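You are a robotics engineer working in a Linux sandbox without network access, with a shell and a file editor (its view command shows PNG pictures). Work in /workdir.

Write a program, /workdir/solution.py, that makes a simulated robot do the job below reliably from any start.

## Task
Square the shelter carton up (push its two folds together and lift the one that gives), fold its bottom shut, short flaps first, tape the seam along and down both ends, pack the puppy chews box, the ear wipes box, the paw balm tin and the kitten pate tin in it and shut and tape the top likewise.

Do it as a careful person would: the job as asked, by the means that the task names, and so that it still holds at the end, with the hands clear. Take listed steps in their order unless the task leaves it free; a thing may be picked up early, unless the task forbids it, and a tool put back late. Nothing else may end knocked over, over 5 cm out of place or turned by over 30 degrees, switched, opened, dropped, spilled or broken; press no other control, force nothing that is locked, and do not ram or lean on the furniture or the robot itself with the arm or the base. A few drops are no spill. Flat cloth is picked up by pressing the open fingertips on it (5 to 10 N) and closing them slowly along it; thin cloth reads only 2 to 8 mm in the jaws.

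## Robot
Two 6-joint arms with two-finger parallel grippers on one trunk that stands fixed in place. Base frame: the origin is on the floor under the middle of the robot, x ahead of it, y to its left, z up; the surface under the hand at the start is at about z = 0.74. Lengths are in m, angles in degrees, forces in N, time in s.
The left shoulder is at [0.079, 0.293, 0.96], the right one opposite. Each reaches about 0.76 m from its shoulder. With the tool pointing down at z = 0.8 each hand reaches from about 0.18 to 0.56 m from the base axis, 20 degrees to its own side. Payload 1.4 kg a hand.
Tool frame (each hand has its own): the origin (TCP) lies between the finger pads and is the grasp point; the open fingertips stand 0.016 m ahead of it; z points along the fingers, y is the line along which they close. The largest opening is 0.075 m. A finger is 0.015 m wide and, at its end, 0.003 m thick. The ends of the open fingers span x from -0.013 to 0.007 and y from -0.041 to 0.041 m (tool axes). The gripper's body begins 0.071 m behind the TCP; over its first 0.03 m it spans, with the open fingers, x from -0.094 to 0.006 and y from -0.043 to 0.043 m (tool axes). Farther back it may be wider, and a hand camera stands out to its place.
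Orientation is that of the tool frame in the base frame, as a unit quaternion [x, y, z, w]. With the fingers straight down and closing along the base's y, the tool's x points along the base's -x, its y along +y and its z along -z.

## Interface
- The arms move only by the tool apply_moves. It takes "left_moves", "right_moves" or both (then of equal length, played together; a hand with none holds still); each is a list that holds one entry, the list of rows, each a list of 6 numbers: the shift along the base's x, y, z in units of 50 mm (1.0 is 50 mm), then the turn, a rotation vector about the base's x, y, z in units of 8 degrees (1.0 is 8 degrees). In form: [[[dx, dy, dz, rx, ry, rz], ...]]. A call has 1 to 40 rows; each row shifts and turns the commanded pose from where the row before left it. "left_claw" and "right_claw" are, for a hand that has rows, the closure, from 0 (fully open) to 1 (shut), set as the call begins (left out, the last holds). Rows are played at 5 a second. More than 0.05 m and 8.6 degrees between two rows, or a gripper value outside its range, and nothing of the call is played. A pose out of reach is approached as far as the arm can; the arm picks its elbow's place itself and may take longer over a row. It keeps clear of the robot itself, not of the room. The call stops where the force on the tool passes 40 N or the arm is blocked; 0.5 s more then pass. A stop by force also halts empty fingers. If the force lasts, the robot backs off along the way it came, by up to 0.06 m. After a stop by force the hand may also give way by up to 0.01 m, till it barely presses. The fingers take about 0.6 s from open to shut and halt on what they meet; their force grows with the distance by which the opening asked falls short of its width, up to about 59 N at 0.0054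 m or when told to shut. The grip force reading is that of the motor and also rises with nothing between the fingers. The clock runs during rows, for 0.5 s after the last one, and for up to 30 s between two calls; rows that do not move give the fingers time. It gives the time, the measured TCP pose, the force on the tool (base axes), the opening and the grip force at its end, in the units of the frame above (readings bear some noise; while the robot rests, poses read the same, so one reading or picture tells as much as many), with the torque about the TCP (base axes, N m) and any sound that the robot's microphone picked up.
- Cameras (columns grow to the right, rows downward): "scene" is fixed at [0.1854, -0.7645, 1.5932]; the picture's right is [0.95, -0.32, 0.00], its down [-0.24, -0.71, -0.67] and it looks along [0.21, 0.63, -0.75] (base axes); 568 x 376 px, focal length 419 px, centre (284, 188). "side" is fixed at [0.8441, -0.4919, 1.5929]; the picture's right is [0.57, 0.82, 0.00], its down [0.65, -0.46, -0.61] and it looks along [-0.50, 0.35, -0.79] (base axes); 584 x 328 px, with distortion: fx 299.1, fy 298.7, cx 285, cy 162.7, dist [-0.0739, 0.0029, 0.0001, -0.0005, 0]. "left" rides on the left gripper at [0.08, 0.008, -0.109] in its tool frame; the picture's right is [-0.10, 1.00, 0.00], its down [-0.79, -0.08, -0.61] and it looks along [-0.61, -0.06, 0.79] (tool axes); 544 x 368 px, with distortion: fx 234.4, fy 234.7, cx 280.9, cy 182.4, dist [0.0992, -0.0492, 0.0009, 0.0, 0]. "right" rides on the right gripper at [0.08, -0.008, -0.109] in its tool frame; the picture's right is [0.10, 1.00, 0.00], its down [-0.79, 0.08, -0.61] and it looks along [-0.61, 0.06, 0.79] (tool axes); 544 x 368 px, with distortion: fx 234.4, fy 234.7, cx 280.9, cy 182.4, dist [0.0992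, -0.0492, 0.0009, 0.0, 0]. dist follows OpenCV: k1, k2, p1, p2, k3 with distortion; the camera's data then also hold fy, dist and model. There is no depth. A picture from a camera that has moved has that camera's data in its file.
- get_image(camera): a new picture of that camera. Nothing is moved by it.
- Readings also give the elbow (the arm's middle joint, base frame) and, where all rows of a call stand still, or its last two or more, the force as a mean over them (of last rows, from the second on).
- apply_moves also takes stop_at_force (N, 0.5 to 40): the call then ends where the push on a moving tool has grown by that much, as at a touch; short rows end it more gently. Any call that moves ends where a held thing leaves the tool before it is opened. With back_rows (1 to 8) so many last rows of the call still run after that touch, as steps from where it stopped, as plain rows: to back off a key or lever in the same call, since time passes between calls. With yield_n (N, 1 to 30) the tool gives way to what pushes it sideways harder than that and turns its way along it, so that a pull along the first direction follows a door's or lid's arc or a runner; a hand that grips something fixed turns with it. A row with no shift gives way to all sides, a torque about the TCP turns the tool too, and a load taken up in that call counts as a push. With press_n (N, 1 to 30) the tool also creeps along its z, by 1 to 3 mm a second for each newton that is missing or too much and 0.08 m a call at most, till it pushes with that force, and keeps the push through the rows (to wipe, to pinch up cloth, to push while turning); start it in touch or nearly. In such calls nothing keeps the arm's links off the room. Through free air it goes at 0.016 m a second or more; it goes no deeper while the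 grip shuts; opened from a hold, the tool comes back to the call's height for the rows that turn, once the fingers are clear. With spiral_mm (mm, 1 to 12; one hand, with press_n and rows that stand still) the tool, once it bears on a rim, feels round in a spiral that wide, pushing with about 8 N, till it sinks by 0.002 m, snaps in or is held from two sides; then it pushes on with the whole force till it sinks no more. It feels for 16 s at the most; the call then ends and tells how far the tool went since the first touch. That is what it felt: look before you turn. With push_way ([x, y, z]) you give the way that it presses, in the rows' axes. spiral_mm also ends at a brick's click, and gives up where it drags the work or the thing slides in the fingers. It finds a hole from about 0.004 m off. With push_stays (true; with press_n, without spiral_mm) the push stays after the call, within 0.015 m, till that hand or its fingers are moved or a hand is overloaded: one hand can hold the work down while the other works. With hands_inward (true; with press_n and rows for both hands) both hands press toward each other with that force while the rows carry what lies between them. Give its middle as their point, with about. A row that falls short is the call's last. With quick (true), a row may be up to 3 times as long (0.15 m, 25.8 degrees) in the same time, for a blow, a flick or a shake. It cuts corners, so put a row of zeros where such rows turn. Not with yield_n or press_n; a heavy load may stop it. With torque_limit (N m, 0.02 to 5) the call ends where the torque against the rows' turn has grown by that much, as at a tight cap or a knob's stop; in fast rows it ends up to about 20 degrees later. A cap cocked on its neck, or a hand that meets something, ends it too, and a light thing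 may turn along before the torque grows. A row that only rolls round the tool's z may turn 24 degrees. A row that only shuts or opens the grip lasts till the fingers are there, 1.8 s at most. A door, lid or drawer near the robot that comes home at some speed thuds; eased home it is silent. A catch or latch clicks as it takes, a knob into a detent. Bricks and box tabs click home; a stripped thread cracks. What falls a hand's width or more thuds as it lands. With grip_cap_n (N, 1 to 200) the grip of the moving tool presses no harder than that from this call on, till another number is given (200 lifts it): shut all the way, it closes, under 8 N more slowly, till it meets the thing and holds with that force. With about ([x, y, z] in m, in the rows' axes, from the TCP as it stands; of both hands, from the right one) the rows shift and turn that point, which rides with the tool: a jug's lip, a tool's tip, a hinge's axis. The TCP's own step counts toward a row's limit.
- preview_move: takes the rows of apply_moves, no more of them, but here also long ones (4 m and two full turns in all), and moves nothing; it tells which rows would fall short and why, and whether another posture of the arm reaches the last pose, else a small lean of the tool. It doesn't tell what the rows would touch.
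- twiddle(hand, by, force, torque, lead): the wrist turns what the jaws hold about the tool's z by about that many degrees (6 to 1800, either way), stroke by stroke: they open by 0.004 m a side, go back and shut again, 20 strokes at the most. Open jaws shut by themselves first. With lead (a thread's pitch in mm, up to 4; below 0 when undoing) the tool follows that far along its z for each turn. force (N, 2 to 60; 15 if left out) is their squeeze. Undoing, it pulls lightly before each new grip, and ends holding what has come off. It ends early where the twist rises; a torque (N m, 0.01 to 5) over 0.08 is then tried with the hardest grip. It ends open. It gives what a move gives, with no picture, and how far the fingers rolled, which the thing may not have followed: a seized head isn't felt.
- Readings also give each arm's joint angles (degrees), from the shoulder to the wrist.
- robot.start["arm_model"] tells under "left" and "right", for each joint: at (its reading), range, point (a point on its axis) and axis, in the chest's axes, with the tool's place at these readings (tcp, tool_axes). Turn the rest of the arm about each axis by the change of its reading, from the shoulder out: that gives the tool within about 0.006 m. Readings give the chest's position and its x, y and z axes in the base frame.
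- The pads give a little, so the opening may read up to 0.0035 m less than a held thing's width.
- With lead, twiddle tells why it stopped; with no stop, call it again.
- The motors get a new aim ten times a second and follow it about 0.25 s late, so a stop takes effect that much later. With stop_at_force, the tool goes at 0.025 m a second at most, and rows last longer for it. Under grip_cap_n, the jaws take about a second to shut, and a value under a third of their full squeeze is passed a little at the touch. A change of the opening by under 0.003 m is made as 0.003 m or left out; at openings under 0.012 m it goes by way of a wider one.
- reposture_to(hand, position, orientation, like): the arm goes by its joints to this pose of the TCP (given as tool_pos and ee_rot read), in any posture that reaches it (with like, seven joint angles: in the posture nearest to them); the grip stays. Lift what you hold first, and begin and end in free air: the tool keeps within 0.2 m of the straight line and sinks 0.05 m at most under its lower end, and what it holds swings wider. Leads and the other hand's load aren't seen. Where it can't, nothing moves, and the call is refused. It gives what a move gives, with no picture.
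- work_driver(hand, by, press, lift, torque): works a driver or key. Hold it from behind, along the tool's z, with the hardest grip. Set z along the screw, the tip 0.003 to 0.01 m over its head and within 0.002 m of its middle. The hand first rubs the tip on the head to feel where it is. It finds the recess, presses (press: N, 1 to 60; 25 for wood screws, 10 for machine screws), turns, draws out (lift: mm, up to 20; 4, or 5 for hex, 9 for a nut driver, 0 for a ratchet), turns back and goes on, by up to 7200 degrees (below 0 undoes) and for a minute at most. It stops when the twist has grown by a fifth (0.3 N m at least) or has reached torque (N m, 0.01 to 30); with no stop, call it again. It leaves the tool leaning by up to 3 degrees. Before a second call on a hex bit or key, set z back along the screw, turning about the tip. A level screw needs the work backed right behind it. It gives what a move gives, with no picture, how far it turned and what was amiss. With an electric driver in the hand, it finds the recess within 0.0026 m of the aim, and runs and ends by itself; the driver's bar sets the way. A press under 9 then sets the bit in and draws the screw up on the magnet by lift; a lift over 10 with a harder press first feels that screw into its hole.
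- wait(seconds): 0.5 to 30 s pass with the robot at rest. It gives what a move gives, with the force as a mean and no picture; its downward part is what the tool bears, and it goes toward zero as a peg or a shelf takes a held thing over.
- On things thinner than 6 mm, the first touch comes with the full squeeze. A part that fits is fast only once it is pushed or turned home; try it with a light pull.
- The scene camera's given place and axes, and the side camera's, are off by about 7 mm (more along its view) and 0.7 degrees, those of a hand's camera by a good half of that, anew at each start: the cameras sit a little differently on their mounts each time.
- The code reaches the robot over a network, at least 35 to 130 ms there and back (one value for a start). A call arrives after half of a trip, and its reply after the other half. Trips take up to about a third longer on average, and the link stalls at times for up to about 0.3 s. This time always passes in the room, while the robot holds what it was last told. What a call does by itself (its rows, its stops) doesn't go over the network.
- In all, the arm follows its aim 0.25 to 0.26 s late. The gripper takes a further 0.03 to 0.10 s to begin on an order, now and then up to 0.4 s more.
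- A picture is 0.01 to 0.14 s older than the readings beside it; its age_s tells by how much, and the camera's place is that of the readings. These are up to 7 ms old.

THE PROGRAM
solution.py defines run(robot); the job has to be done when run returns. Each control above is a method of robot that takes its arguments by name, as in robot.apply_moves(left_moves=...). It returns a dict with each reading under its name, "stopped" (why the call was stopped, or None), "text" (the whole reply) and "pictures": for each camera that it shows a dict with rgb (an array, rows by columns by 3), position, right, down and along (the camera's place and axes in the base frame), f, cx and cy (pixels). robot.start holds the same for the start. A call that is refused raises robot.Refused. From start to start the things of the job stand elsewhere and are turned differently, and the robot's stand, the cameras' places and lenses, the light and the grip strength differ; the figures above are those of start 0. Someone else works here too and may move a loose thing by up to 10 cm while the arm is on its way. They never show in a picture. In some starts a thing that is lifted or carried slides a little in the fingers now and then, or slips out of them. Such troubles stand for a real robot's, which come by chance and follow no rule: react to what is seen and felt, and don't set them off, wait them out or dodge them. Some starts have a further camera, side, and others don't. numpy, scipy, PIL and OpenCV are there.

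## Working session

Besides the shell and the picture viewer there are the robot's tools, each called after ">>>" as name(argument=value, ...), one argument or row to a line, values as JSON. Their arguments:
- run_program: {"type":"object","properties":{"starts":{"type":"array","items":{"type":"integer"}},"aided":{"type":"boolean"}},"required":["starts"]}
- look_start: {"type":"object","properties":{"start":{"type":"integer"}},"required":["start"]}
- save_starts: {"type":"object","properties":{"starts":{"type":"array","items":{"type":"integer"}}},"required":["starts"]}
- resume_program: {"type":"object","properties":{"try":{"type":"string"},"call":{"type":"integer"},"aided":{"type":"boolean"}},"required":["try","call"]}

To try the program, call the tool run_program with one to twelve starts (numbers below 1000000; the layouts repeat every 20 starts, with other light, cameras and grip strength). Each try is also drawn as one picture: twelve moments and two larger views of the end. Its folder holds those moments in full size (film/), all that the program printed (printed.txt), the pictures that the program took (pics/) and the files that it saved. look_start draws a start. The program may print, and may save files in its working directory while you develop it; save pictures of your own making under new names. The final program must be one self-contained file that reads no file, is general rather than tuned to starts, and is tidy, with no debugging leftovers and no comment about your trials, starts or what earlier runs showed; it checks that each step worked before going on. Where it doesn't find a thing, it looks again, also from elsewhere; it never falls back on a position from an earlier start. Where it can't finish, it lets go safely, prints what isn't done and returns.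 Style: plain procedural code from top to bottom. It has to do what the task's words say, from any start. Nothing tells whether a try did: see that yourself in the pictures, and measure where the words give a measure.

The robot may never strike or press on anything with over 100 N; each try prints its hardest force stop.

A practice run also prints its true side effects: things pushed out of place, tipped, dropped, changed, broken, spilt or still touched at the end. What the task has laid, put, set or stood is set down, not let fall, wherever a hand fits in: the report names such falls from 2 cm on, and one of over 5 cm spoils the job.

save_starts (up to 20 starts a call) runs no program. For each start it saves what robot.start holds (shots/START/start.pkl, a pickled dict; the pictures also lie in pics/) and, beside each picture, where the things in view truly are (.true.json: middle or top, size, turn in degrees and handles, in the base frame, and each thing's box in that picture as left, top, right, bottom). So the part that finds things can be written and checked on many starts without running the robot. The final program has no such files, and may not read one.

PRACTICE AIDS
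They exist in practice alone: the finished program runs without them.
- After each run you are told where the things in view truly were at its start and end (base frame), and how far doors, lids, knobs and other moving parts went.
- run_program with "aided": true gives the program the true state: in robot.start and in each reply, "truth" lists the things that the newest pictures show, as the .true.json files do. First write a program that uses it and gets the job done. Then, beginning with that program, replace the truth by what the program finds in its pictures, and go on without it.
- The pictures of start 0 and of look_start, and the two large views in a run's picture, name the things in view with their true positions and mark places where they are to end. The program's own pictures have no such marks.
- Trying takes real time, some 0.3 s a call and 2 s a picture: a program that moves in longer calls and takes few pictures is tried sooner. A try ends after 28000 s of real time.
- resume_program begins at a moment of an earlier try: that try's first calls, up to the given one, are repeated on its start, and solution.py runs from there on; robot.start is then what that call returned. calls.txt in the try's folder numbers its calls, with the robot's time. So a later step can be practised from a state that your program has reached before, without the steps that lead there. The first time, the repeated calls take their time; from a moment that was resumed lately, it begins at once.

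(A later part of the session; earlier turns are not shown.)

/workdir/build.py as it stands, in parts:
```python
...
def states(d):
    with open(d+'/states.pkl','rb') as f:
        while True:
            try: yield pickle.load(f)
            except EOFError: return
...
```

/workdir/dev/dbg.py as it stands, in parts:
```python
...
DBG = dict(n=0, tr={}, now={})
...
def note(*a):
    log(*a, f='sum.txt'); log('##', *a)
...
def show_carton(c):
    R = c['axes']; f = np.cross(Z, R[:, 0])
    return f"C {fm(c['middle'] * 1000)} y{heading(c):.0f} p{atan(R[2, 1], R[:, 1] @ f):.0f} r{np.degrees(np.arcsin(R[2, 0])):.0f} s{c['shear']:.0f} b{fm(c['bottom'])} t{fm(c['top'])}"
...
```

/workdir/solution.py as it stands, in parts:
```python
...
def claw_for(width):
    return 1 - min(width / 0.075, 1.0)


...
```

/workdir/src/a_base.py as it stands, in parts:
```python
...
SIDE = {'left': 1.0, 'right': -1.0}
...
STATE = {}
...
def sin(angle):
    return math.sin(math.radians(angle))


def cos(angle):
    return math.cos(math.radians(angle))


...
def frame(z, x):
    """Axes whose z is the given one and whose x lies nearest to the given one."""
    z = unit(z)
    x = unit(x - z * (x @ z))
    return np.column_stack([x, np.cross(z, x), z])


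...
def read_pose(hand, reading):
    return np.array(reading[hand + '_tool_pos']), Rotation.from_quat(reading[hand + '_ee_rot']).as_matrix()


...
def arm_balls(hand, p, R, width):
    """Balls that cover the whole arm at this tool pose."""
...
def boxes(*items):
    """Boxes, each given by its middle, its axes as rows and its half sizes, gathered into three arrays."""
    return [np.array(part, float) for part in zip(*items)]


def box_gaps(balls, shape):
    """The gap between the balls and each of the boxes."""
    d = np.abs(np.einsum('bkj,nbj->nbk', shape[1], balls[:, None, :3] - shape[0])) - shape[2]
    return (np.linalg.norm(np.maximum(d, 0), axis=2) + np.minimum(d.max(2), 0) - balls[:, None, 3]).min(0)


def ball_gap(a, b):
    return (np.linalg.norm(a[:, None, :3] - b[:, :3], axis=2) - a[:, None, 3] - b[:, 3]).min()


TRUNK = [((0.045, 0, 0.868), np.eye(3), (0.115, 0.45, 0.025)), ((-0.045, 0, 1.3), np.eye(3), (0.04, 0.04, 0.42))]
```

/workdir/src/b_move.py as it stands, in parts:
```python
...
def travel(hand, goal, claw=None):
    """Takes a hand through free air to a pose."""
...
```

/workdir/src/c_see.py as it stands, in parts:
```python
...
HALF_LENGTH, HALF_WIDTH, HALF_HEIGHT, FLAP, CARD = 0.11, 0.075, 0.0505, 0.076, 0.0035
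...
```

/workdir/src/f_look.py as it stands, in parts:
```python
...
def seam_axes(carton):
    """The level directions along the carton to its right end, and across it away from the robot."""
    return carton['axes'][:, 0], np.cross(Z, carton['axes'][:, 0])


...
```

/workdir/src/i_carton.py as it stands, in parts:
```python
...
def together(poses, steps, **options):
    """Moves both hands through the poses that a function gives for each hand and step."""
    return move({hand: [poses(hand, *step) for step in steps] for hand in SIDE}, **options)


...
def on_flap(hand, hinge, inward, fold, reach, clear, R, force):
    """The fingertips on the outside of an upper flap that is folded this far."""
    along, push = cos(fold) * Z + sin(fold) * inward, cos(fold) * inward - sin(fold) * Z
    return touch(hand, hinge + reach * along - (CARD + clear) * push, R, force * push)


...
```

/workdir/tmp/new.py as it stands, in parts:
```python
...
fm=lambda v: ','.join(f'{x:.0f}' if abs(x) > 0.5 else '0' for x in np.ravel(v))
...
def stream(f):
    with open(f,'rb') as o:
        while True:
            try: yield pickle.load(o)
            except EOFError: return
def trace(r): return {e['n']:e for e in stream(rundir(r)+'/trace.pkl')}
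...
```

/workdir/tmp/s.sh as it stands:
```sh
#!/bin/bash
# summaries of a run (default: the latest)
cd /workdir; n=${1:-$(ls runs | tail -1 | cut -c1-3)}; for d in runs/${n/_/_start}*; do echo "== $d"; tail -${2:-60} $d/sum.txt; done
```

View /tmp/m.png

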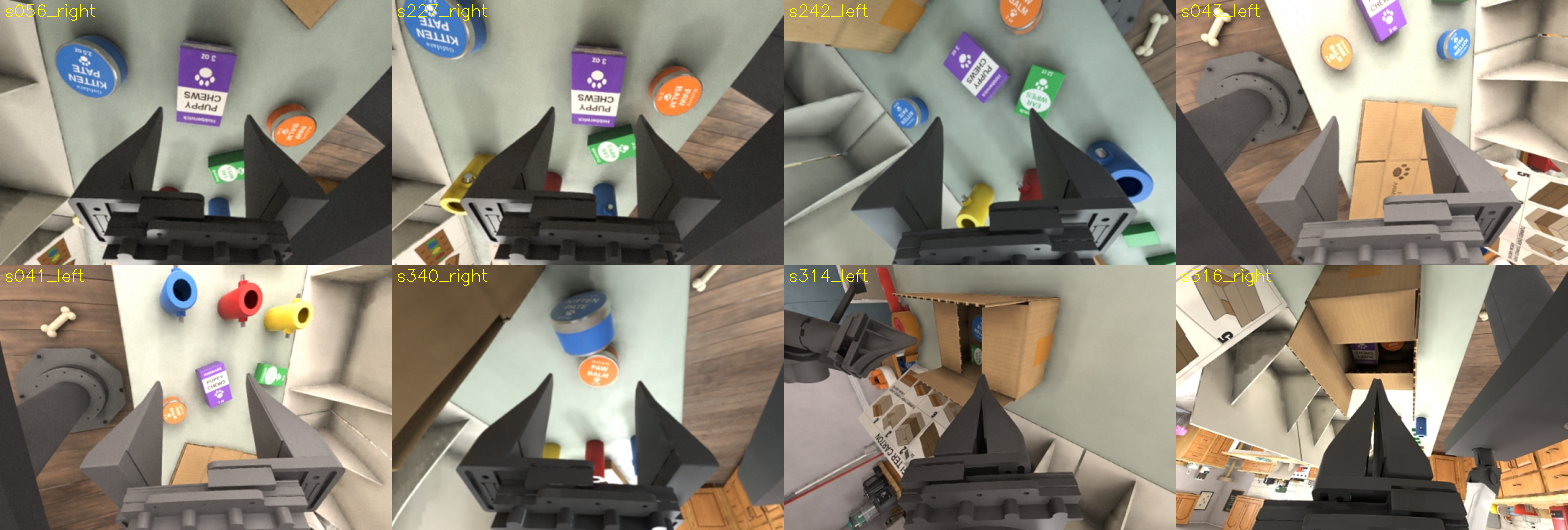

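```bash
cd /workdir && grep -h "look 0" runs/062_start33/log.txt | tail -3 | cut -c1-150; echo 4:; sed -n '/^11[89] /,/^125 /p' runs/062_start4/log.txt | cut -c1-150; echo 6:; sed -n '/^98 /,/^112 /p' runs/062_start6/log.txt | grep -v "travel" | cut -c1-150; echo 3:; sed -n '/^412 /,/^420 /p' runs/062_start3/log.txt | grep -v "stops so"| cut -c1-150; cat > /tmp/t.py <<'EOF'
exec(open('/workdir/tmp/new.py').read())
for r,ns,h in (('062_5',range(316,321),'right'),('062_33',range(223,227),'left')):
    T=trace(r); print([(n,T[n]['r'][h+'_gripper_width'],T[n]['r'][h+'_grip_force'],T[n]['r'].get('heard')) for n in ns])
print(T[224]['r']['stopped'])
for r,n in (('062_6',104),('062_5',224),('062_3',168)): print([(k,v) for k,v in trace(r)[n]['r'].items() if 'reach' in k])
EOF
python3 /tmp/t.py
```

```text
## look 0.86 err 0,-2,1 y-0 s-1 f1,1,-79,-84 TRUE C 412,-171,793 y3 p90 r-0 s90 b90,90,90,90 t1,1,79,84
## look 0.78 err 0,-2,2 y0 s-1 f2,1,-82,-88 TRUE C 412,-172,792 y3 p90 r-0 s90 b90,90,90,90 t1,1,82,88
## look 0.76 err 0,-2,2 y0 s-1 f1,1,-84,-90 TRUE C 412,-172,792 y3 p90 r-0 s90 b90,90,90,90 t1,1,84,90
4:
118 travel |l 381,-22,1034 F-1,1,0 | C 409,-167,866 y7 p-90 r0 s86 b1,0,0,0 t1,0,0,0
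## look 0.70 err 1,1,0 y0 s0 f1,0,2,-2 TRUE C 409,-167,866 y7 p-90 r0 s86 b1,0,0,0 t1,0,0,0
## 6 fold the short bottom flaps @120 t245
121 travel |l 383,-17,966 F1,-1,1 w0 | C 409,-167,866 y7 p-90 r-0 s86 b1,0,0,0 t1,0,0,0
122 travel |r 427,-315,969 F0,2,0 w0 | C 409,-167,866 y7 p-90 r0 s86 b1,0,0,0 t1,0,0,0
123 push_short_flaps |l 388,-86,877 F-4,3,16 |r 422,-258,863 F0,1,0 | C 414,-157,866 y67 p-90 r-0 s13 b0,3,1,-2 t-1,0,0,-1
124 push_short_flaps |l 385,-68,966 F1,0,0 |r 424,-262,969 F1,0,0 | C 383,-146,866 y75 p-90 r-0 s47 b0,1,1,0 t-1,-1,0,-1
125 travel |r 327,-260,1056 F0,-1,0 | C 383,-146,866 y75 p-90 r-0 s47 b0,1,1,0 t0,-1,0,-1
6:
## look 0.79 err 1,-1,0 y0 s0 f1,0,-1,-1 TRUE C 341,-182,817 y-4 p-0 r-0 s78 b0,0,0,0 t0,0,0,0
103 carry |l 349,-70,816 F1,8,0 |r 330,-294,824 F1,-8,1 | C 341,-179,819 y-4 p0 r-0 s90 b0,0,0,0 t0,0,0,0
104 carry |l 327,-66,876 F0,8,-1 |r 320,-292,873 F-1,-7,-1 | C 323,-176,873 y-2 p-18 r-3 s92 b0,0,0,0 t0,0,0,0
##    !104 carry right hand out of reach, approached as far as the arm can: row 7 (row 
105 carry |l 320,-66,878 F-1,8,-1 |r 320,-292,873 F-1,-9,-1 | C 320,-176,874 y-0 p-20 r-4 s92 b0,0,0,0 t0,0,0,0
##    !105 carry right hand out of reach, approached as far as the arm can: row 1 (row 
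106 carry |l 330,-53,885 F1,-1,0 |r 347,-291,872 F-1,1,0 | C 325,-159,817 y9 p-0 r-0 s78 b0,0,0,0 t1,0,0,0
## look 0.92 err 2,-2,0 y0 s-1 f0,0,0,0 TRUE C 325,-160,817 y9 p-0 r0 s78 b0,0,0,0 t1,0,0,0
3:
412 push_short_flaps |l 398,-69,891 F1,0,0 |r 387,-273,893 F0,0,0 | C 404,-167,793 y-3 p90 r0 s90 b90,90,90,90 t0,0,79,79
413 travel |l 350,-52,978 F0,1,0 | C 404,-168,792 y-3 p90 r0 s90 b90,90,90,90 t0,0,79,79
415 travel |r 363,-293,980 F0,0,-1 | C 404,-167,793 y-3 p90 r0 s90 b90,90,90,90 t0,0,79,79
## look 0.88 err 2,-4,2 y0 s0 f1,1,5,10 TRUE C 404,-167,793 y-3 p90 r0 s90 b90,90,90,90 t0,0,79,79
## 17 fold the long top flaps @417 t965
418 travel |l 302,-165,941 F1,-1,1 w0
419 travel |r 506,-182,941 F-2,0,0 w0
420 push_long_flaps |l 333,-179,908 F-2,2,6 |r 491,-190,916 F1,-2,5 | C 404,-176,792 y-4 p90 r0 s90 b90,90,90,90 t4,12,79,79Traceback (most recent call last):
  File "/tmp/t.py", line 3, in <module>
    T=trace(r); print([(n,T[n]['r'][h+'_gripper_width'],T[n]['r'][h+'_grip_force'],T[n]['r'].get('heard')) for n in ns])
                          ~^^^
KeyError: 320
```

```bash
cd /workdir && sed -i 's/range(316,321)/range(316,320)/' /tmp/t.py; python3 /tmp/t.py | cut -c1-420; for r in 3 0; do grep "push_long" runs/062_start$r/log.txt | grep -v "^##" | head -3 | cut -c1-150; done; sed -n '/^115 /,/^116 /p' runs/062_start4/log.txt | cut -c1-140; for r in 0 2 3 5 33; do grep -B1 "^## 6 " runs/062_start$r/log.txt | head -1 | cut -c1-110; done
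```

```text
[(316, 0.0462, 0.1, None), (317, 0.0342, 0.2, None), (318, 0.0223, 0.0, None), (319, 0.0, 26.2, None)]
[(223, 0.0439, 10.7, None), (224, 0.034, 0.1, None), (225, 0.0221, 0.1, None), (226, 0.0099, 0.1, None)]
stopped in row 8 (left hand): the held thing left the tool; the commanded pose is now the measured one
[('right hand out of reach, approached as far as the arm can', "row 7 (row 7: the arm would meet the robot's body; short by 0.009 m and 4.0 degrees)")]
[('left hand out of reach, approached as far as the arm can', "row 20 (row 20: the arm would meet the robot's body; short by 0.01 m and 2.0 degrees)")]
[('right hand out of reach, approached as far as the arm can', 'row 7 (row 7: the arm would meet the other arm; short by 0.005 m and 1.0 degrees)')]
121 push_long_flaps |l 388,-166,918 F-2,0,5 |r 428,-167,924 F2,2,5 | C 403,-164,866 y-3 p-90 r-0 s88 b90,90,90,90 t2,0,0,0
122 push_long_flaps |l 354,-168,1016 F0,0,0 |r 463,-166,1017 F-1,0,0 | C 404,-164,866 y-3 p-90 r0 s88 b47,47,88,88 t0,1,0,0
420 push_long_flaps |l 333,-179,908 F-2,2,6 |r 491,-190,916 F1,-2,5 | C 404,-176,792 y-4 p90 r0 s90 b90,90,90,90 t4,12,79,79
122 push_long_flaps |l 387,-172,920 F-2,-1,5 |r 422,-172,921 F-1,-4,13 | C 411,-173,866 y-5 p-90 r0 s89 b88,90,90,90 t-2,3,0,0
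123 push_long_flaps |l 353,-170,1013 F1,0,-1 |r 462,-169,1014 F-2,0,-2 | C 410,-172,866 y-5 p-90 r0 s88 b46,48,88,88 t-1,2,0,0
339 push_long_flaps |l 387,-172,844 F-4,5,12 |r 433,-168,848 F1,-1,10 | C 409,-171,792 y5 p90 r-0 s90 b90,90,90,90 t90,90,90,90
115 carry |l 396,-28,862 F1,0,0 |r 425,-306,866 F-1,1,-1 | C 409,-167,866 y7 p-90 r0 s86 b1,0,0,0 t0,0,0,0
116 travel |r 353,-287,1051 F0,-1,0 | C 409,-167,866 y7 p-90 r-0 s86 b1,0,0,0 t1,0,0,0
## look 0.62 err 2,1,0 y-1 s-0 f-1,3,0,1 TRUE C 406,-171,866 y-1 p-90 r0 s87 b1,0,0,0 t1,0,0,0
## look 0.76 err -1,1,0 y-0 s0 f2,-1,-1,0 TRUE C 378,-166,866 y7 p-90 r-0 s86 b0,0,0,0 t0,0,0,0
## look 0.69 err 1,-5,0 y-0 s-0 f2,-1,0,1 TRUE C 407,-165,866 y0 p-90 r0 s86 b0,0,0,0 t1,0,0,0
## look 0.83 err 0,1,0 y0 s0 f1,1,6,-1 TRUE C 410,-170,866 y-4 p-90 r-0 s91 b0,0,0,0 t1,0,0,0
## look 0.76 err 0,-3,0 y0 s0 f2,0,1,1 TRUE C 409,-166,866 y5 p-90 r-0 s89 b0,0,0,0 t1,0,0,0
```

```bash
cd /workdir && cat > dev/x_short.py <<'EOF'
def EXTRA():
    carton = STATE['carton']; along, across = seam_axes(carton)
    outward = carton['axes'] @ [sin(carton['shear']), 0, -cos(carton['shear'])]
    for width, tilt, aside in ((0.012, 52, 0.5), (0.0, 38, 2.0), (0.0, 52, 0.5)):
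        def poses(hand, fold, force, clear=0.0):
            forward = 0.15; inward = SIDE[hand] * outward
            R = frame(-cos(tilt) * Z + sin(tilt) * inward + forward * across, -inward - aside * across)
            hinge = carton['middle'] - SIDE[hand] * HALF_LENGTH * along + (HALF_HEIGHT - CARD) * Z + (0.08 * forward - 0.024) * across
            return on_flap(hand, hinge, inward, fold, 0.055, clear + 0.012 * abs(R[:, 0] @ inward) + abs(R[:, 1] @ inward) * width / 2, R, force)
        note('variant', width, tilt, aside)
        for hand in SIDE: travel(hand, poses(hand, 0, 0, 0.03), claw=claw_for(width))
        for step in ((0, 0), (1, 1), (4, 1.5), (8, 2.5)):
            together(poses, [step], step=0.006); c = DBG['carton']
            note(step, show_carton(c).split(' t')[0], *(fm(STATE['reading'][h + '_contact_force']) for h in SIDE))
            if c['shear'] < 76: break
        together(poses, [(0, 0, 0.03)], step=0.01)
        carton = STATE['carton'] = dict(DBG['carton']); along, across = seam_axes(carton); outward = carton['axes'] @ [sin(carton['shear']), 0, -cos(carton['shear'])]
EOF
python3 build.py 5 dev/x_short.py from=062_4 step=6; cat > /tmp/t.py <<'EOF'
exec(open('/workdir/tmp/new.py').read())
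def worst(h,p,R,w):
    b=arm_balls(h,p,R,w); g=np.array([box_gaps(e[None],boxes(*TRUNK)) for e in b]); k,j=np.unravel_index(g.argmin(),g.shape); return f'{g.min()*1000:.0f}mm t{j} ball#{k} {fm(1000*R.T@(b[k,:3]-p))} at {fm(b[k]*1000)}'
for r,n,h in (('062_6',104,'right'),('062_6',105,'right'),('062_5',224,'left')):
    T=trace(r); print(r,n,worst(h,*read_pose(h,T[n]['r']),0))
T=trace('062_3'); A,B=(arm_balls(h,*read_pose(h,T[168]['r']),T[168]['r'][h+'_gripper_width']) for h in SIDE); d=np.linalg.norm(A[:,None,:3]-B[:,:3],axis=2)-A[:,None,3]-B[:,3]; i,j=np.unravel_index(d.argmin(),d.shape); print('arms',d.min(),i,j,len(A),fm(A[i]*1000),fm(B[j]*1000))
# smallest clearances that passed
out=[]; arms=[]
for d in glob.glob('/workdir/runs/062_*'):
    for n,k,st in stream(d+'/states.pkl'):
        for h in SIDE:
            g=box_gaps(arm_balls(h,*st['aim'][h],0),boxes(*TRUNK)).min()
            if g<0.028: out.append((round(g*1000),d[-2:],n,h[0],worst(h,*st['aim'][h],0)))
        arms.append((round(1000*ball_gap(*(arm_balls(h,*st['aim'][h],0) for h in SIDE))),d[-2:],n))
seen=set()
for o in sorted(set(out)):
    if (o[1],o[2]//10) not in seen and len(seen)<9: print(*o); seen.add((o[1],o[2]//10))
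print(sorted(set(arms))[:12])
EOF
python3 /tmp/t.py
```

```text
resume 062_start4 call 120
062_6 104 5mm t0 ball#7 85,0,-118 at 185,-358,856,20
062_6 105 5mm t0 ball#7 85,0,-118 at 185,-358,856,20
062_5 224 13mm t0 ball#7 85,0,-118 at 184,-88,821,20
arms 0.04513624429594031 46 37 56 227,180,1147,45 188,95,1116,9
-5 t6 47 r -5mm t0 ball#7 85,0,-118 at 152,-464,840,20
5 t6 103 r 5mm t0 ball#53 -59,68,-191 at 162,-363,936,38
12 t5 226 l 12mm t0 ball#7 85,0,-118 at 182,-89,819,20
14 t2 103 r 14mm t0 ball#53 -58,68,-192 at 192,-368,934,38
16 33 176 l 16mm t0 ball#7 85,0,-118 at 186,-101,819,20
19 t3 288 l 19mm t0 ball#7 85,0,-118 at 188,-85,816,20
22 t2 174 r 22mm t1 ball#52 -17,-105,-199 at 55,-33,1143,39
27 t0 390 r 27mm t0 ball#7 85,0,-118 at 158,-50,940,20
27 t0 438 r 27mm t0 ball#7 85,0,-118 at 156,-52,940,20
[(21, 't5', 112), (26, 't0', 122), (27, 't0', 339), (27, 't2', 123), (29, '33', 110), (29, 't3', 439), (32, 't3', 121), (34, 't3', 420), (35, 't2', 121), (39, 't2', 124), (41, 't0', 378), (42, 't0', 161)]
```

>>> resume_program(
  try="062_start4",
  call=120,
  aided=true,
)

```text
start 4: the program ran to its end; ended at 248 s after 1 calls; force stops 0; side effects: none; picture: runs/063_start4/film.png
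truly, at the start (base frame, m): shelter carton middle [0.431, -0.218, 0.742], turned -103.0 degrees; puppy chews box middle [0.358, -0.02, 0.757], turned -55.0 degrees; shelter carton inside top [0.388, -0.208, 0.818], turned -103.0 degrees; ear wipes box middle [0.491, 0.192, 0.753], turned 89.0 degrees; paw balm tin middle [0.407, 0.088, 0.755], turned -6.0 degrees; kitten pate tin middle [0.484, 0.015, 0.757], turned 65.0 degrees; keeper cap middle [0.429, 0.429, 0.749], turned -103.0 degrees; shelter carton left bottom flap middle [0.357, -0.165, 0.748], turned to 0.0 degrees (shut 90.0, open 0.0); shelter carton front bottom flap middle [0.345, -0.198, 0.742], turned to 0.0 degrees (shut 90.0, open 0.0); treat tube middle [0.391, 0.292, 0.781], turned -93.0 degrees; shelter carton left wall middle [0.44, -0.184, 0.748], turned to 2.0 degrees (shut 90.0, open 0.0); shelter carton back bottom flap middle [0.311, -0.344, 0.751], turned to 0.0 degrees (shut 90.0, open 0.0); shelter carton back wall middle [0.397, -0.364, 0.751], turned to 178.0 degrees (shut 90.0, open 0.0); shelter carton right bottom flap middle [0.306, -0.379, 0.744], turned to -0.0 degrees (shut 90.0, open 0.0); treat tube middle [0.5, 0.276, 0.781], turned -90.0 degrees; spinner base middle [0.576, 0.519, 0.756], turned -96.0 degrees
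truly, at the end (base frame, m): shelter carton middle [0.332, -0.171, 0.866], turned -83.0 degrees; puppy chews box middle [0.318, 0.146, 0.757], turned -145.0 degrees; shelter carton inside top [0.408, -0.161, 0.911], turned -83.0 degrees; ear wipes box middle [0.491, 0.192, 0.753], turned 89.0 degrees; paw balm tin middle [0.407, 0.088, 0.755], turned -6.0 degrees; kitten pate tin middle [0.358, 0.017, 0.757], turned 65.0 degrees; shelter carton left bottom flap middle [0.395, -0.056, 0.951], turned to 0.0 degrees (shut 90.0, open 0.0); shelter carton left wall middle [0.395, -0.056, 0.866], turned to 85.7 degrees (shut 90.0, open 0.0); shelter carton right bottom flap middle [0.422, -0.278, 0.951], turned to 0.0 degrees (shut 90.0, open 0.0); shelter carton front bottom flap middle [0.332, -0.17, 0.955], turned to 0.6 degrees (shut 90.0, open 0.0); shelter carton back bottom flap middle [0.486, -0.163, 0.955], turned to 0.0 degrees (shut 90.0, open 0.0); shelter carton left top flap middle [0.395, -0.056, 0.782], turned to 0.0 degrees (shut 90.0, open 0.0); shelter carton right wall middle [0.422, -0.278, 0.866], turned to 85.7 degrees (shut 90.0, open 0.0); shelter carton back wall middle [0.486, -0.163, 0.866], turned to 94.3 degrees (shut 90.0, open 0.0); shelter carton front top flap middle [0.333, -0.17, 0.778], turned to 1.1 degrees (shut 90.0, open 0.0); shelter carton back top flap middle [0.485, -0.163, 0.778], turned to 0.3 degrees (shut 90.0, open 0.0)
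truly, parts that move: shelter carton left bottom flap turns from 90 (shut) to 0 (open) degrees: 0 at the start, 0 to 0 on the way, 0 at the end; shelter carton front bottom flap turns from 90 (shut) to 0 (open) degrees: 0 at the start, 0 to 0.6 on the way, 0.6 at the end; shelter carton left wall turns from 90 (shut) to 0 (open) degrees: 2 at the start, 2 to 135 on the way, 85.7 at the end; shelter carton back bottom flap turns from 90 (shut) to 0 (open) degrees: 0 at the start, 0 to 0 on the way, 0 at the end; shelter carton back wall turns from 90 (shut) to 0 (open) degrees: 178 at the start, 45 to 178 on the way, 94.3 at the end; shelter carton right bottom flap turns from 90 (shut) to 0 (open) degrees: -0 at the start, -0 to -0 on the way, 0 at the end; shelter carton right wall turns from 90 (shut) to 0 (open) degrees: 2 at the start, 2 to 135 on the way, 85.7 at the end; shelter carton left top flap turns from 90 (shut) to 0 (open) degrees: 0 at the start, 0 to 0 on the way, 0 at the end
```

```bash
cd /workdir && tmp/s.sh
```

```text
== runs/063_start4
variant 0.012 52 0.5
FAIL @121 Failed('the right hand cannot reach its next pose') move:272<travel:331<EXTRA:1926
```

```bash
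cd /workdir; wc -l src/*.py; ls tries 2>/dev/null | tail -5; ls
```

```text
  257 src/a_base.py
  111 src/b_move.py
  227 src/c_see.py
  147 src/d_survey.py
  120 src/e_things.py
  173 src/f_look.py
  165 src/g_goods.py
   82 src/h_gun.py
  324 src/i_carton.py
  138 src/j_tape.py
   48 src/k_run.py
 1792 total
__pycache__
bak
build.py
dev
mk.sh
mkr.sh
pics
runs
shots
solution.py
src
start0
tmp
```

```bash
cd /workdir; cat src/a_base.py src/b_move.py
```

```text
"""Sets the shelter carton up, tapes its bottom, packs the four goods and tapes its top.

Lengths are in metres, angles in degrees. The arms are calibrated against their cameras first; from
then on all poses are true poses in the base frame, and only move() and tool() deal with the readings.
"""
import contextlib
import functools
import itertools
import math

import cv2
import numpy as np
from scipy.spatial.transform import Rotation

X, Y, Z = np.eye(3)
SIDE = {'left': 1.0, 'right': -1.0}
OTHER = {'left': 'right', 'right': 'left'}
TABLE = 0.74
STATE = {}


class Failed(Exception):
    """A step could not be done."""


# ---------------------------------------------------------------- geometry

def vec(*values):
    return np.array(values, float)


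def unit(v):
    return v / np.linalg.norm(v, axis=-1, keepdims=True)


def sin(angle):
    return math.sin(math.radians(angle))


def cos(angle):
    return math.cos(math.radians(angle))


def tan(angle):
    return math.tan(math.radians(angle))


def atan(y, x):
    return math.degrees(math.atan2(y, x))


def wrap(angle, period=360):
    return (angle + period / 2) % period - period / 2


def turn(rotation):
    """The matrix of a rotation vector."""
    return cv2.Rodrigues(np.radians(rotation))[0]


def turn_between(start, end):
    return np.degrees(Rotation.from_matrix(end @ start.T).as_rotvec())


def frame(z, x):
    """Axes whose z is the given one and whose x lies nearest to the given one."""
    z = unit(z)
    x = unit(x - z * (x @ z))
    return np.column_stack([x, np.cross(z, x), z])


def nudged(p, R, change):
    """A pose shifted and turned in its own axes."""
    return p + R @ change[:3], R @ turn(change[3:])


def block(half, middle=0 * Z):
    return middle + half * np.array(list(itertools.product((-1, 1), repeat=3)))


def drum(radius, heights, middle=0 * Z):
    return middle + np.array([(radius * cos(a), radius * sin(a), z) for a in range(0, 360, 15) for z in heights])


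def solve(misfit, x, spread, rounds, trust=1.0):
    """Robust least squares for unknowns that are expected within spread of zero."""
    for _ in range(rounds):
        r = misfit(x)
        J = np.stack([(misfit(x + 1e-3 * d) - r) / 1e-3 for d in np.diag(spread)], 1)
        weight = trust / (1 + r * r)
        x = x - spread * np.linalg.solve((J.T * weight) @ J + np.eye(len(x)), J.T @ (weight * r) + x / spread)
    return x


# ---------------------------------------------------------------- arm model

Q_LOW = vec(-148, -88, 25, -88, 2, -118)
Q_HIGH = vec(173, 118, 175, 88, 178, 118)
UPPER, FORE, FORE_UP, WRIST, HAND, CRANK, FINGER = 0.264, 0.245, 0.06, 0.0739, 0.1664, 0.044, 0.016
SAG = vec(0, 0, 0, 0.45, 0.45, 0.45)
GIVE = vec(0.174, 0.174, 0.143, 4.18, 4.24, 5.21) + SAG


def chain(hand, q):
    """The tool's place and axes at these joint angles, with a point on each joint's axis and that axis."""
    s = SIDE[hand]
    root = vec(0.06, 0.3 * s, 0.96)
    R1 = turn(-s * q[0] * Z)
    R2 = R1 @ turn(q[1] * Y)
    R3 = R2 @ turn(q[2] * Y)
    R4 = R3 @ turn(q[3] * Y)
    R = R4 @ turn(-s * (q[4] - 90) * X) @ turn(-s * q[5] * Z)
    shoulder = root + 0.02 * R1[:, 0]
    elbow = shoulder + UPPER * R2[:, 2]
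    wrist = elbow + R3 @ [-FORE_UP, 0, FORE]
    knuckle = wrist + WRIST * R4[:, 2]
    points = np.array([root, shoulder, elbow, wrist, knuckle, knuckle])
    axes = np.array([-s * Z, R1[:, 1], R1[:, 1], R1[:, 1], -s * R4[:, 0], -s * R[:, 2]])
    return knuckle + R @ [CRANK, 0, HAND], R, points, axes


def joints_for(hand, p, R):
    """The joint angles of a tool pose; beyond the arm's length the elbow comes out below its limit."""
    s = SIDE[hand]
    w = p - R @ [CRANK, 0, HAND] - [0.06, 0.3 * s, 0.96]
    swing = atan(w[1], w[0])
    R = turn(-swing * Z) @ R
    pitch = (atan(R[0, 2], R[2, 2]) + 30) % 360 - 30
    R = turn(-pitch * Y) @ R
    side = atan(-R[1, 2], R[2, 2])
    R = turn(-side * X) @ R
    out, up = math.hypot(w[0], w[1]) - 0.02 - WRIST * sin(pitch), w[2] - WRIST * cos(pitch)
    fore = math.hypot(FORE, FORE_UP)
    stretch = (out * out + up * up - UPPER ** 2 - fore ** 2) / (2 * UPPER * fore)
    bend = math.degrees(math.acos(max(-1.0, min(1.0, stretch))))
    lift = atan(out, up) - atan(fore * sin(bend), UPPER + fore * cos(bend))
    elbow = bend + atan(FORE_UP, FORE)
    return vec(-s * swing, lift, elbow, pitch - lift - elbow, 90 - s * side, -s * atan(R[1, 0], R[0, 0]))


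def joint_torques(links, forces):
    """The torques that forces, each given with its point, put on the joints."""
    return sum((links[3] * np.cross(point - links[2], force)).sum(1) for force, point in forces)


def droop(hand, q):
    """How far the wrist's joints sag under the gripper's weight, unseen by the readings."""
    links = chain(hand, q)
    motor = links[2][4] + 0.05 * SIDE[hand] * links[3][4]
    body = links[0] + links[1] @ [-0.04, 0, -0.1]
    return SAG * joint_torques(links, [(-4.6 * Z, motor), (-3.9 * Z, links[2][4]), (-6.9 * Z, body)]) * [1, 1, 1, 1, 1, 0]


def read_pose(hand, reading):
    return np.array(reading[hand + '_tool_pos']), Rotation.from_quat(reading[hand + '_ee_rot']).as_matrix()


def motor_angles(hand, p, R):
    """The joint readings at which the tool truly has this pose."""
    arm = STATE['arms'][hand]
    q = joints_for(hand, p - arm['shift'], R)
    return q - arm['offsets'] - droop(hand, q)


def true_pose(hand, q):
    """The true pose of the tool at these joint readings."""
    arm = STATE['arms'][hand]
    q = q + arm['offsets']
    p, R = chain(hand, q + droop(hand, q))[:2]
    return p + arm['shift'], R


def tool(hand):
    """Where the tool is now; the load that keeps the joints off their aim also bends them unseen."""
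    q, aim = (joints_for(hand, *pose) for pose in (read_pose(hand, STATE['reading']), STATE['aim'][hand]))
    return true_pose(hand, q + (q - aim) * SAG / (GIVE - SAG))


def fingertip(hand):
    p, R = tool(hand)
    return p + FINGER * R[:, 2]


def opening(hand):
    return STATE['reading'][hand + '_gripper_width']


def margin(q):
    """Degrees left to the nearest joint limit."""
    return min((q - Q_LOW).min(), (Q_HIGH - q).min())


def loaded(hand, p, R, forces):
    """The pose to aim at so that the soft arm stands at p, R while it exerts forces, each at its point."""
    shift = STATE['arms'][hand]['shift']
    q = joints_for(hand, p - shift, R)
    if q[2] < Q_LOW[2]:
        return p, R
    p, R = chain(hand, q + GIVE * joint_torques(chain(hand, q), forces))[:2]
    return p + shift, R


def touch(hand, point, R, force=0 * Z):
    """The pose to aim at so that the fingertips press at point with this force."""
    return loaded(hand, point - FINGER * R[:, 2], R, [(force, point)])


# ---------------------------------------------------------------- free space

def balls_along(a, b, radius_a, radius_b, count):
    return np.linspace([*a, radius_a], [*b, radius_b], count)


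@functools.lru_cache(None)
def hand_balls(width):
    """Balls (x, y, z, radius) that cover the gripper and its camera, in the tool's frame."""
    parts = [balls_along((-0.044, 0, -0.12), (-0.044, 0, -0.166), 0.031, 0.031, 3),
             balls_along((0, 0, -0.125), (0.06, 0, -0.12), 0.008, 0.008, 4), [(0.085, 0, -0.118, 0.02)]]
    for s in (-1, 1):
        end, root = s * (width / 2 + 0.002), s * min(width / 2 + 0.02, 0.05)
        parts += [balls_along((0.001, end, 0.004), (-0.003, root, -0.066), 0.005, 0.009, 6),
                  balls_along((-0.014, end, 0.004), (-0.08, root, -0.066), 0.005, 0.009, 7),
                  balls_along((-0.009, s * 0.028, -0.086), (-0.079, s * 0.028, -0.086), 0.018, 0.018, 4)]
    return np.vstack(parts)


def placed(balls, p, R):
    return np.column_stack([balls[:, :3] @ R.T + p, balls[:, 3]])


def arm_balls(hand, p, R, width):
    """Balls that cover the whole arm at this tool pose."""
    _, _, (_, shoulder, elbow, wrist, knuckle, _), axes = chain(hand, joints_for(hand, p, R))
    fore = wrist - elbow
    bend = elbow + 0.095 * fore + 0.222 * np.cross(fore, axes[2])
    motor = 0.068 * SIDE[hand] * axes[4]
    return np.vstack([placed(hand_balls(round(width, 2)), p, R),
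                      balls_along(shoulder, elbow, 0.04, 0.045, 6)[1:], balls_along(bend, wrist, 0.042, 0.038, 7),
                      balls_along(knuckle + motor / 2, knuckle + motor, 0.036, 0.036, 2)])


def boxes(*items):
    """Boxes, each given by its middle, its axes as rows and its half sizes, gathered into three arrays."""
    return [np.array(part, float) for part in zip(*items)]


def box_gaps(balls, shape):
    """The gap between the balls and each of the boxes."""
    d = np.abs(np.einsum('bkj,nbj->nbk', shape[1], balls[:, None, :3] - shape[0])) - shape[2]
    return (np.linalg.norm(np.maximum(d, 0), axis=2) + np.minimum(d.max(2), 0) - balls[:, None, 3]).min(0)


def ball_gap(a, b):
    return (np.linalg.norm(a[:, None, :3] - b[:, :3], axis=2) - a[:, None, 3] - b[:, 3]).min()


TRUNK = [((0.045, 0, 0.868), np.eye(3), (0.115, 0.45, 0.025)), ((-0.045, 0, 1.3), np.eye(3), (0.04, 0.04, 0.42))]


# ---------------------------------------------------------------- moving

REST = vec(-55, 0, 85, 70, 90, 0)


def move(ways, step=0.03, swing=7.0, pause=0, claw=None, **options):
    """Leads the hands through their lists of poses, in step with each other; tells whether they got through."""
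    aims = {hand: [STATE['aim'][hand]] for hand in ways}
    for hand, way in ways.items():
        for pose in way:
            q = motor_angles(hand, *pose)
            if margin(q) < 0.5:
                raise Failed(f'the {hand} hand cannot reach its next pose')
            aims[hand].append(chain(hand, q)[:2])
    legs = {hand: [np.r_[b[0] - a[0], turn_between(a[1], b[1])] for a, b in zip(way, way[1:])]
            for hand, way in aims.items()}
    rows = {hand: [] for hand in ways}
    for together in zip(*legs.values()):
        count = 1 + int(max(max(np.linalg.norm(leg[:3]) / step, np.linalg.norm(leg[3:]) / swing) for leg in together))
        for hand, leg in zip(legs, together):
            rows[hand] += [(leg / count / [0.05, 0.05, 0.05, 8, 8, 8]).tolist()] * count
    for hand in ways:
        rows[hand] += [[0.0] * 6] * pause
        if claw is not None:
            options[hand + '_claw'] = claw
    for first in range(0, max(map(len, rows.values())), 40):
        reading = STATE['robot'].apply_moves(**options, **{f'{hand}_moves': [rows[hand][first:first + 40]] for hand in ways})
        STATE['reading'] = reading
        if reading['stopped'] or any('out of reach' in key for key in reading):
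            STATE['aim'].update({hand: read_pose(hand, reading) for hand in ways})
            return False
    STATE['aim'].update({hand: way[-1] for hand, way in aims.items()})
    return True


def grip(hand, claw, pause=3, **options):
    move({hand: []}, pause=pause, claw=claw, **options)


def body(hand, p, R):
    """Balls that cover the arm and what it holds."""
    return np.vstack([arm_balls(hand, p, R, opening(hand)), placed(STATE['held'][hand], p, R)])


def route(hand, goal):
    """A free way by the joints from the hand's present aim to a pose."""
    start, end = joints_for(hand, *STATE['aim'][hand]), motor_angles(hand, *goal)
    other, shape = body(OTHER[hand], *tool(OTHER[hand])), boxes(*obstacles())

    def gaps(q):
        balls = body(hand, *true_pose(hand, q))
        return np.r_[box_gaps(balls, shape), ball_gap(balls, other)]

    def line(corners, pace):
        return np.vstack([np.linspace(a, b, int(np.abs(b - a).max() / pace) + 2)[1:] for a, b in zip(corners, corners[1:])])

    ends = np.minimum(gaps(start), gaps(end))
    dice = np.random.default_rng(0)
    for attempt in range(1500):
        need = np.minimum(ends - 0.004, 0.035 if attempt < 500 else 0.015)
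        shares = np.sort(dice.random((min(attempt, 1 + attempt // 300 % 2), 6)), 0)
        corners = start + (end - start) * shares + dice.normal(0, 6 + attempt % 300 / 12, shares.shape)
        corners = [start, *np.clip(corners, Q_LOW + 8, Q_HIGH - 8), end]
        if all((gaps(q) >= need).all() for q in itertools.chain(corners[1:-1], line(corners, 4))):
            return [true_pose(hand, q) for q in line(corners, 11)]
    raise Failed(f'the {hand} hand finds no free way')


def travel(hand, goal, claw=None):
    """Takes a hand through free air to a pose."""
    for _ in range(2):
        if move({hand: route(hand, goal)}, step=0.045, swing=8.4, claw=claw):
            return
        p, R = tool(hand)
        move({hand: [(p + 0.02 * (X + Z), R)]})
    raise Failed(f'the {hand} hand was stopped on its way')


def rest(hand):
    if np.abs(joints_for(hand, *STATE['aim'][hand]) - REST).max() > 1:
        travel(hand, true_pose(hand, REST))


def ease(hand, poses, width=0.0, things=()):
    """How well a hand can take all these poses: 1 or more with room to spare, below 0 not at all."""
    trunk, others = boxes(*TRUNK), boxes(*STATE['room'], *things)
    worst = np.inf
    for p, R in poses:
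        worst = min(worst, margin(motor_angles(hand, p, R)) / 8)
        if worst < 0:
            break
        balls = arm_balls(hand, p, R, width)
        stem = balls[np.linalg.norm(balls[:, :3] - p, axis=1) > 0.05]
        worst = min(worst, box_gaps(balls, trunk).min() / 0.025, box_gaps(stem, others).min() / 0.008)
    return worst


def choose(options, score, what):
    """The first of the options that scores 1, else the best that is possible at all."""
    best, best_score = None, 0.1
    for option in options:
        value = score(option)
        if value >= 1:
            return option
        if value > best_score:
            best, best_score = option, value
    if best is None:
        raise Failed(f'no posture to {what}')
    return best
```

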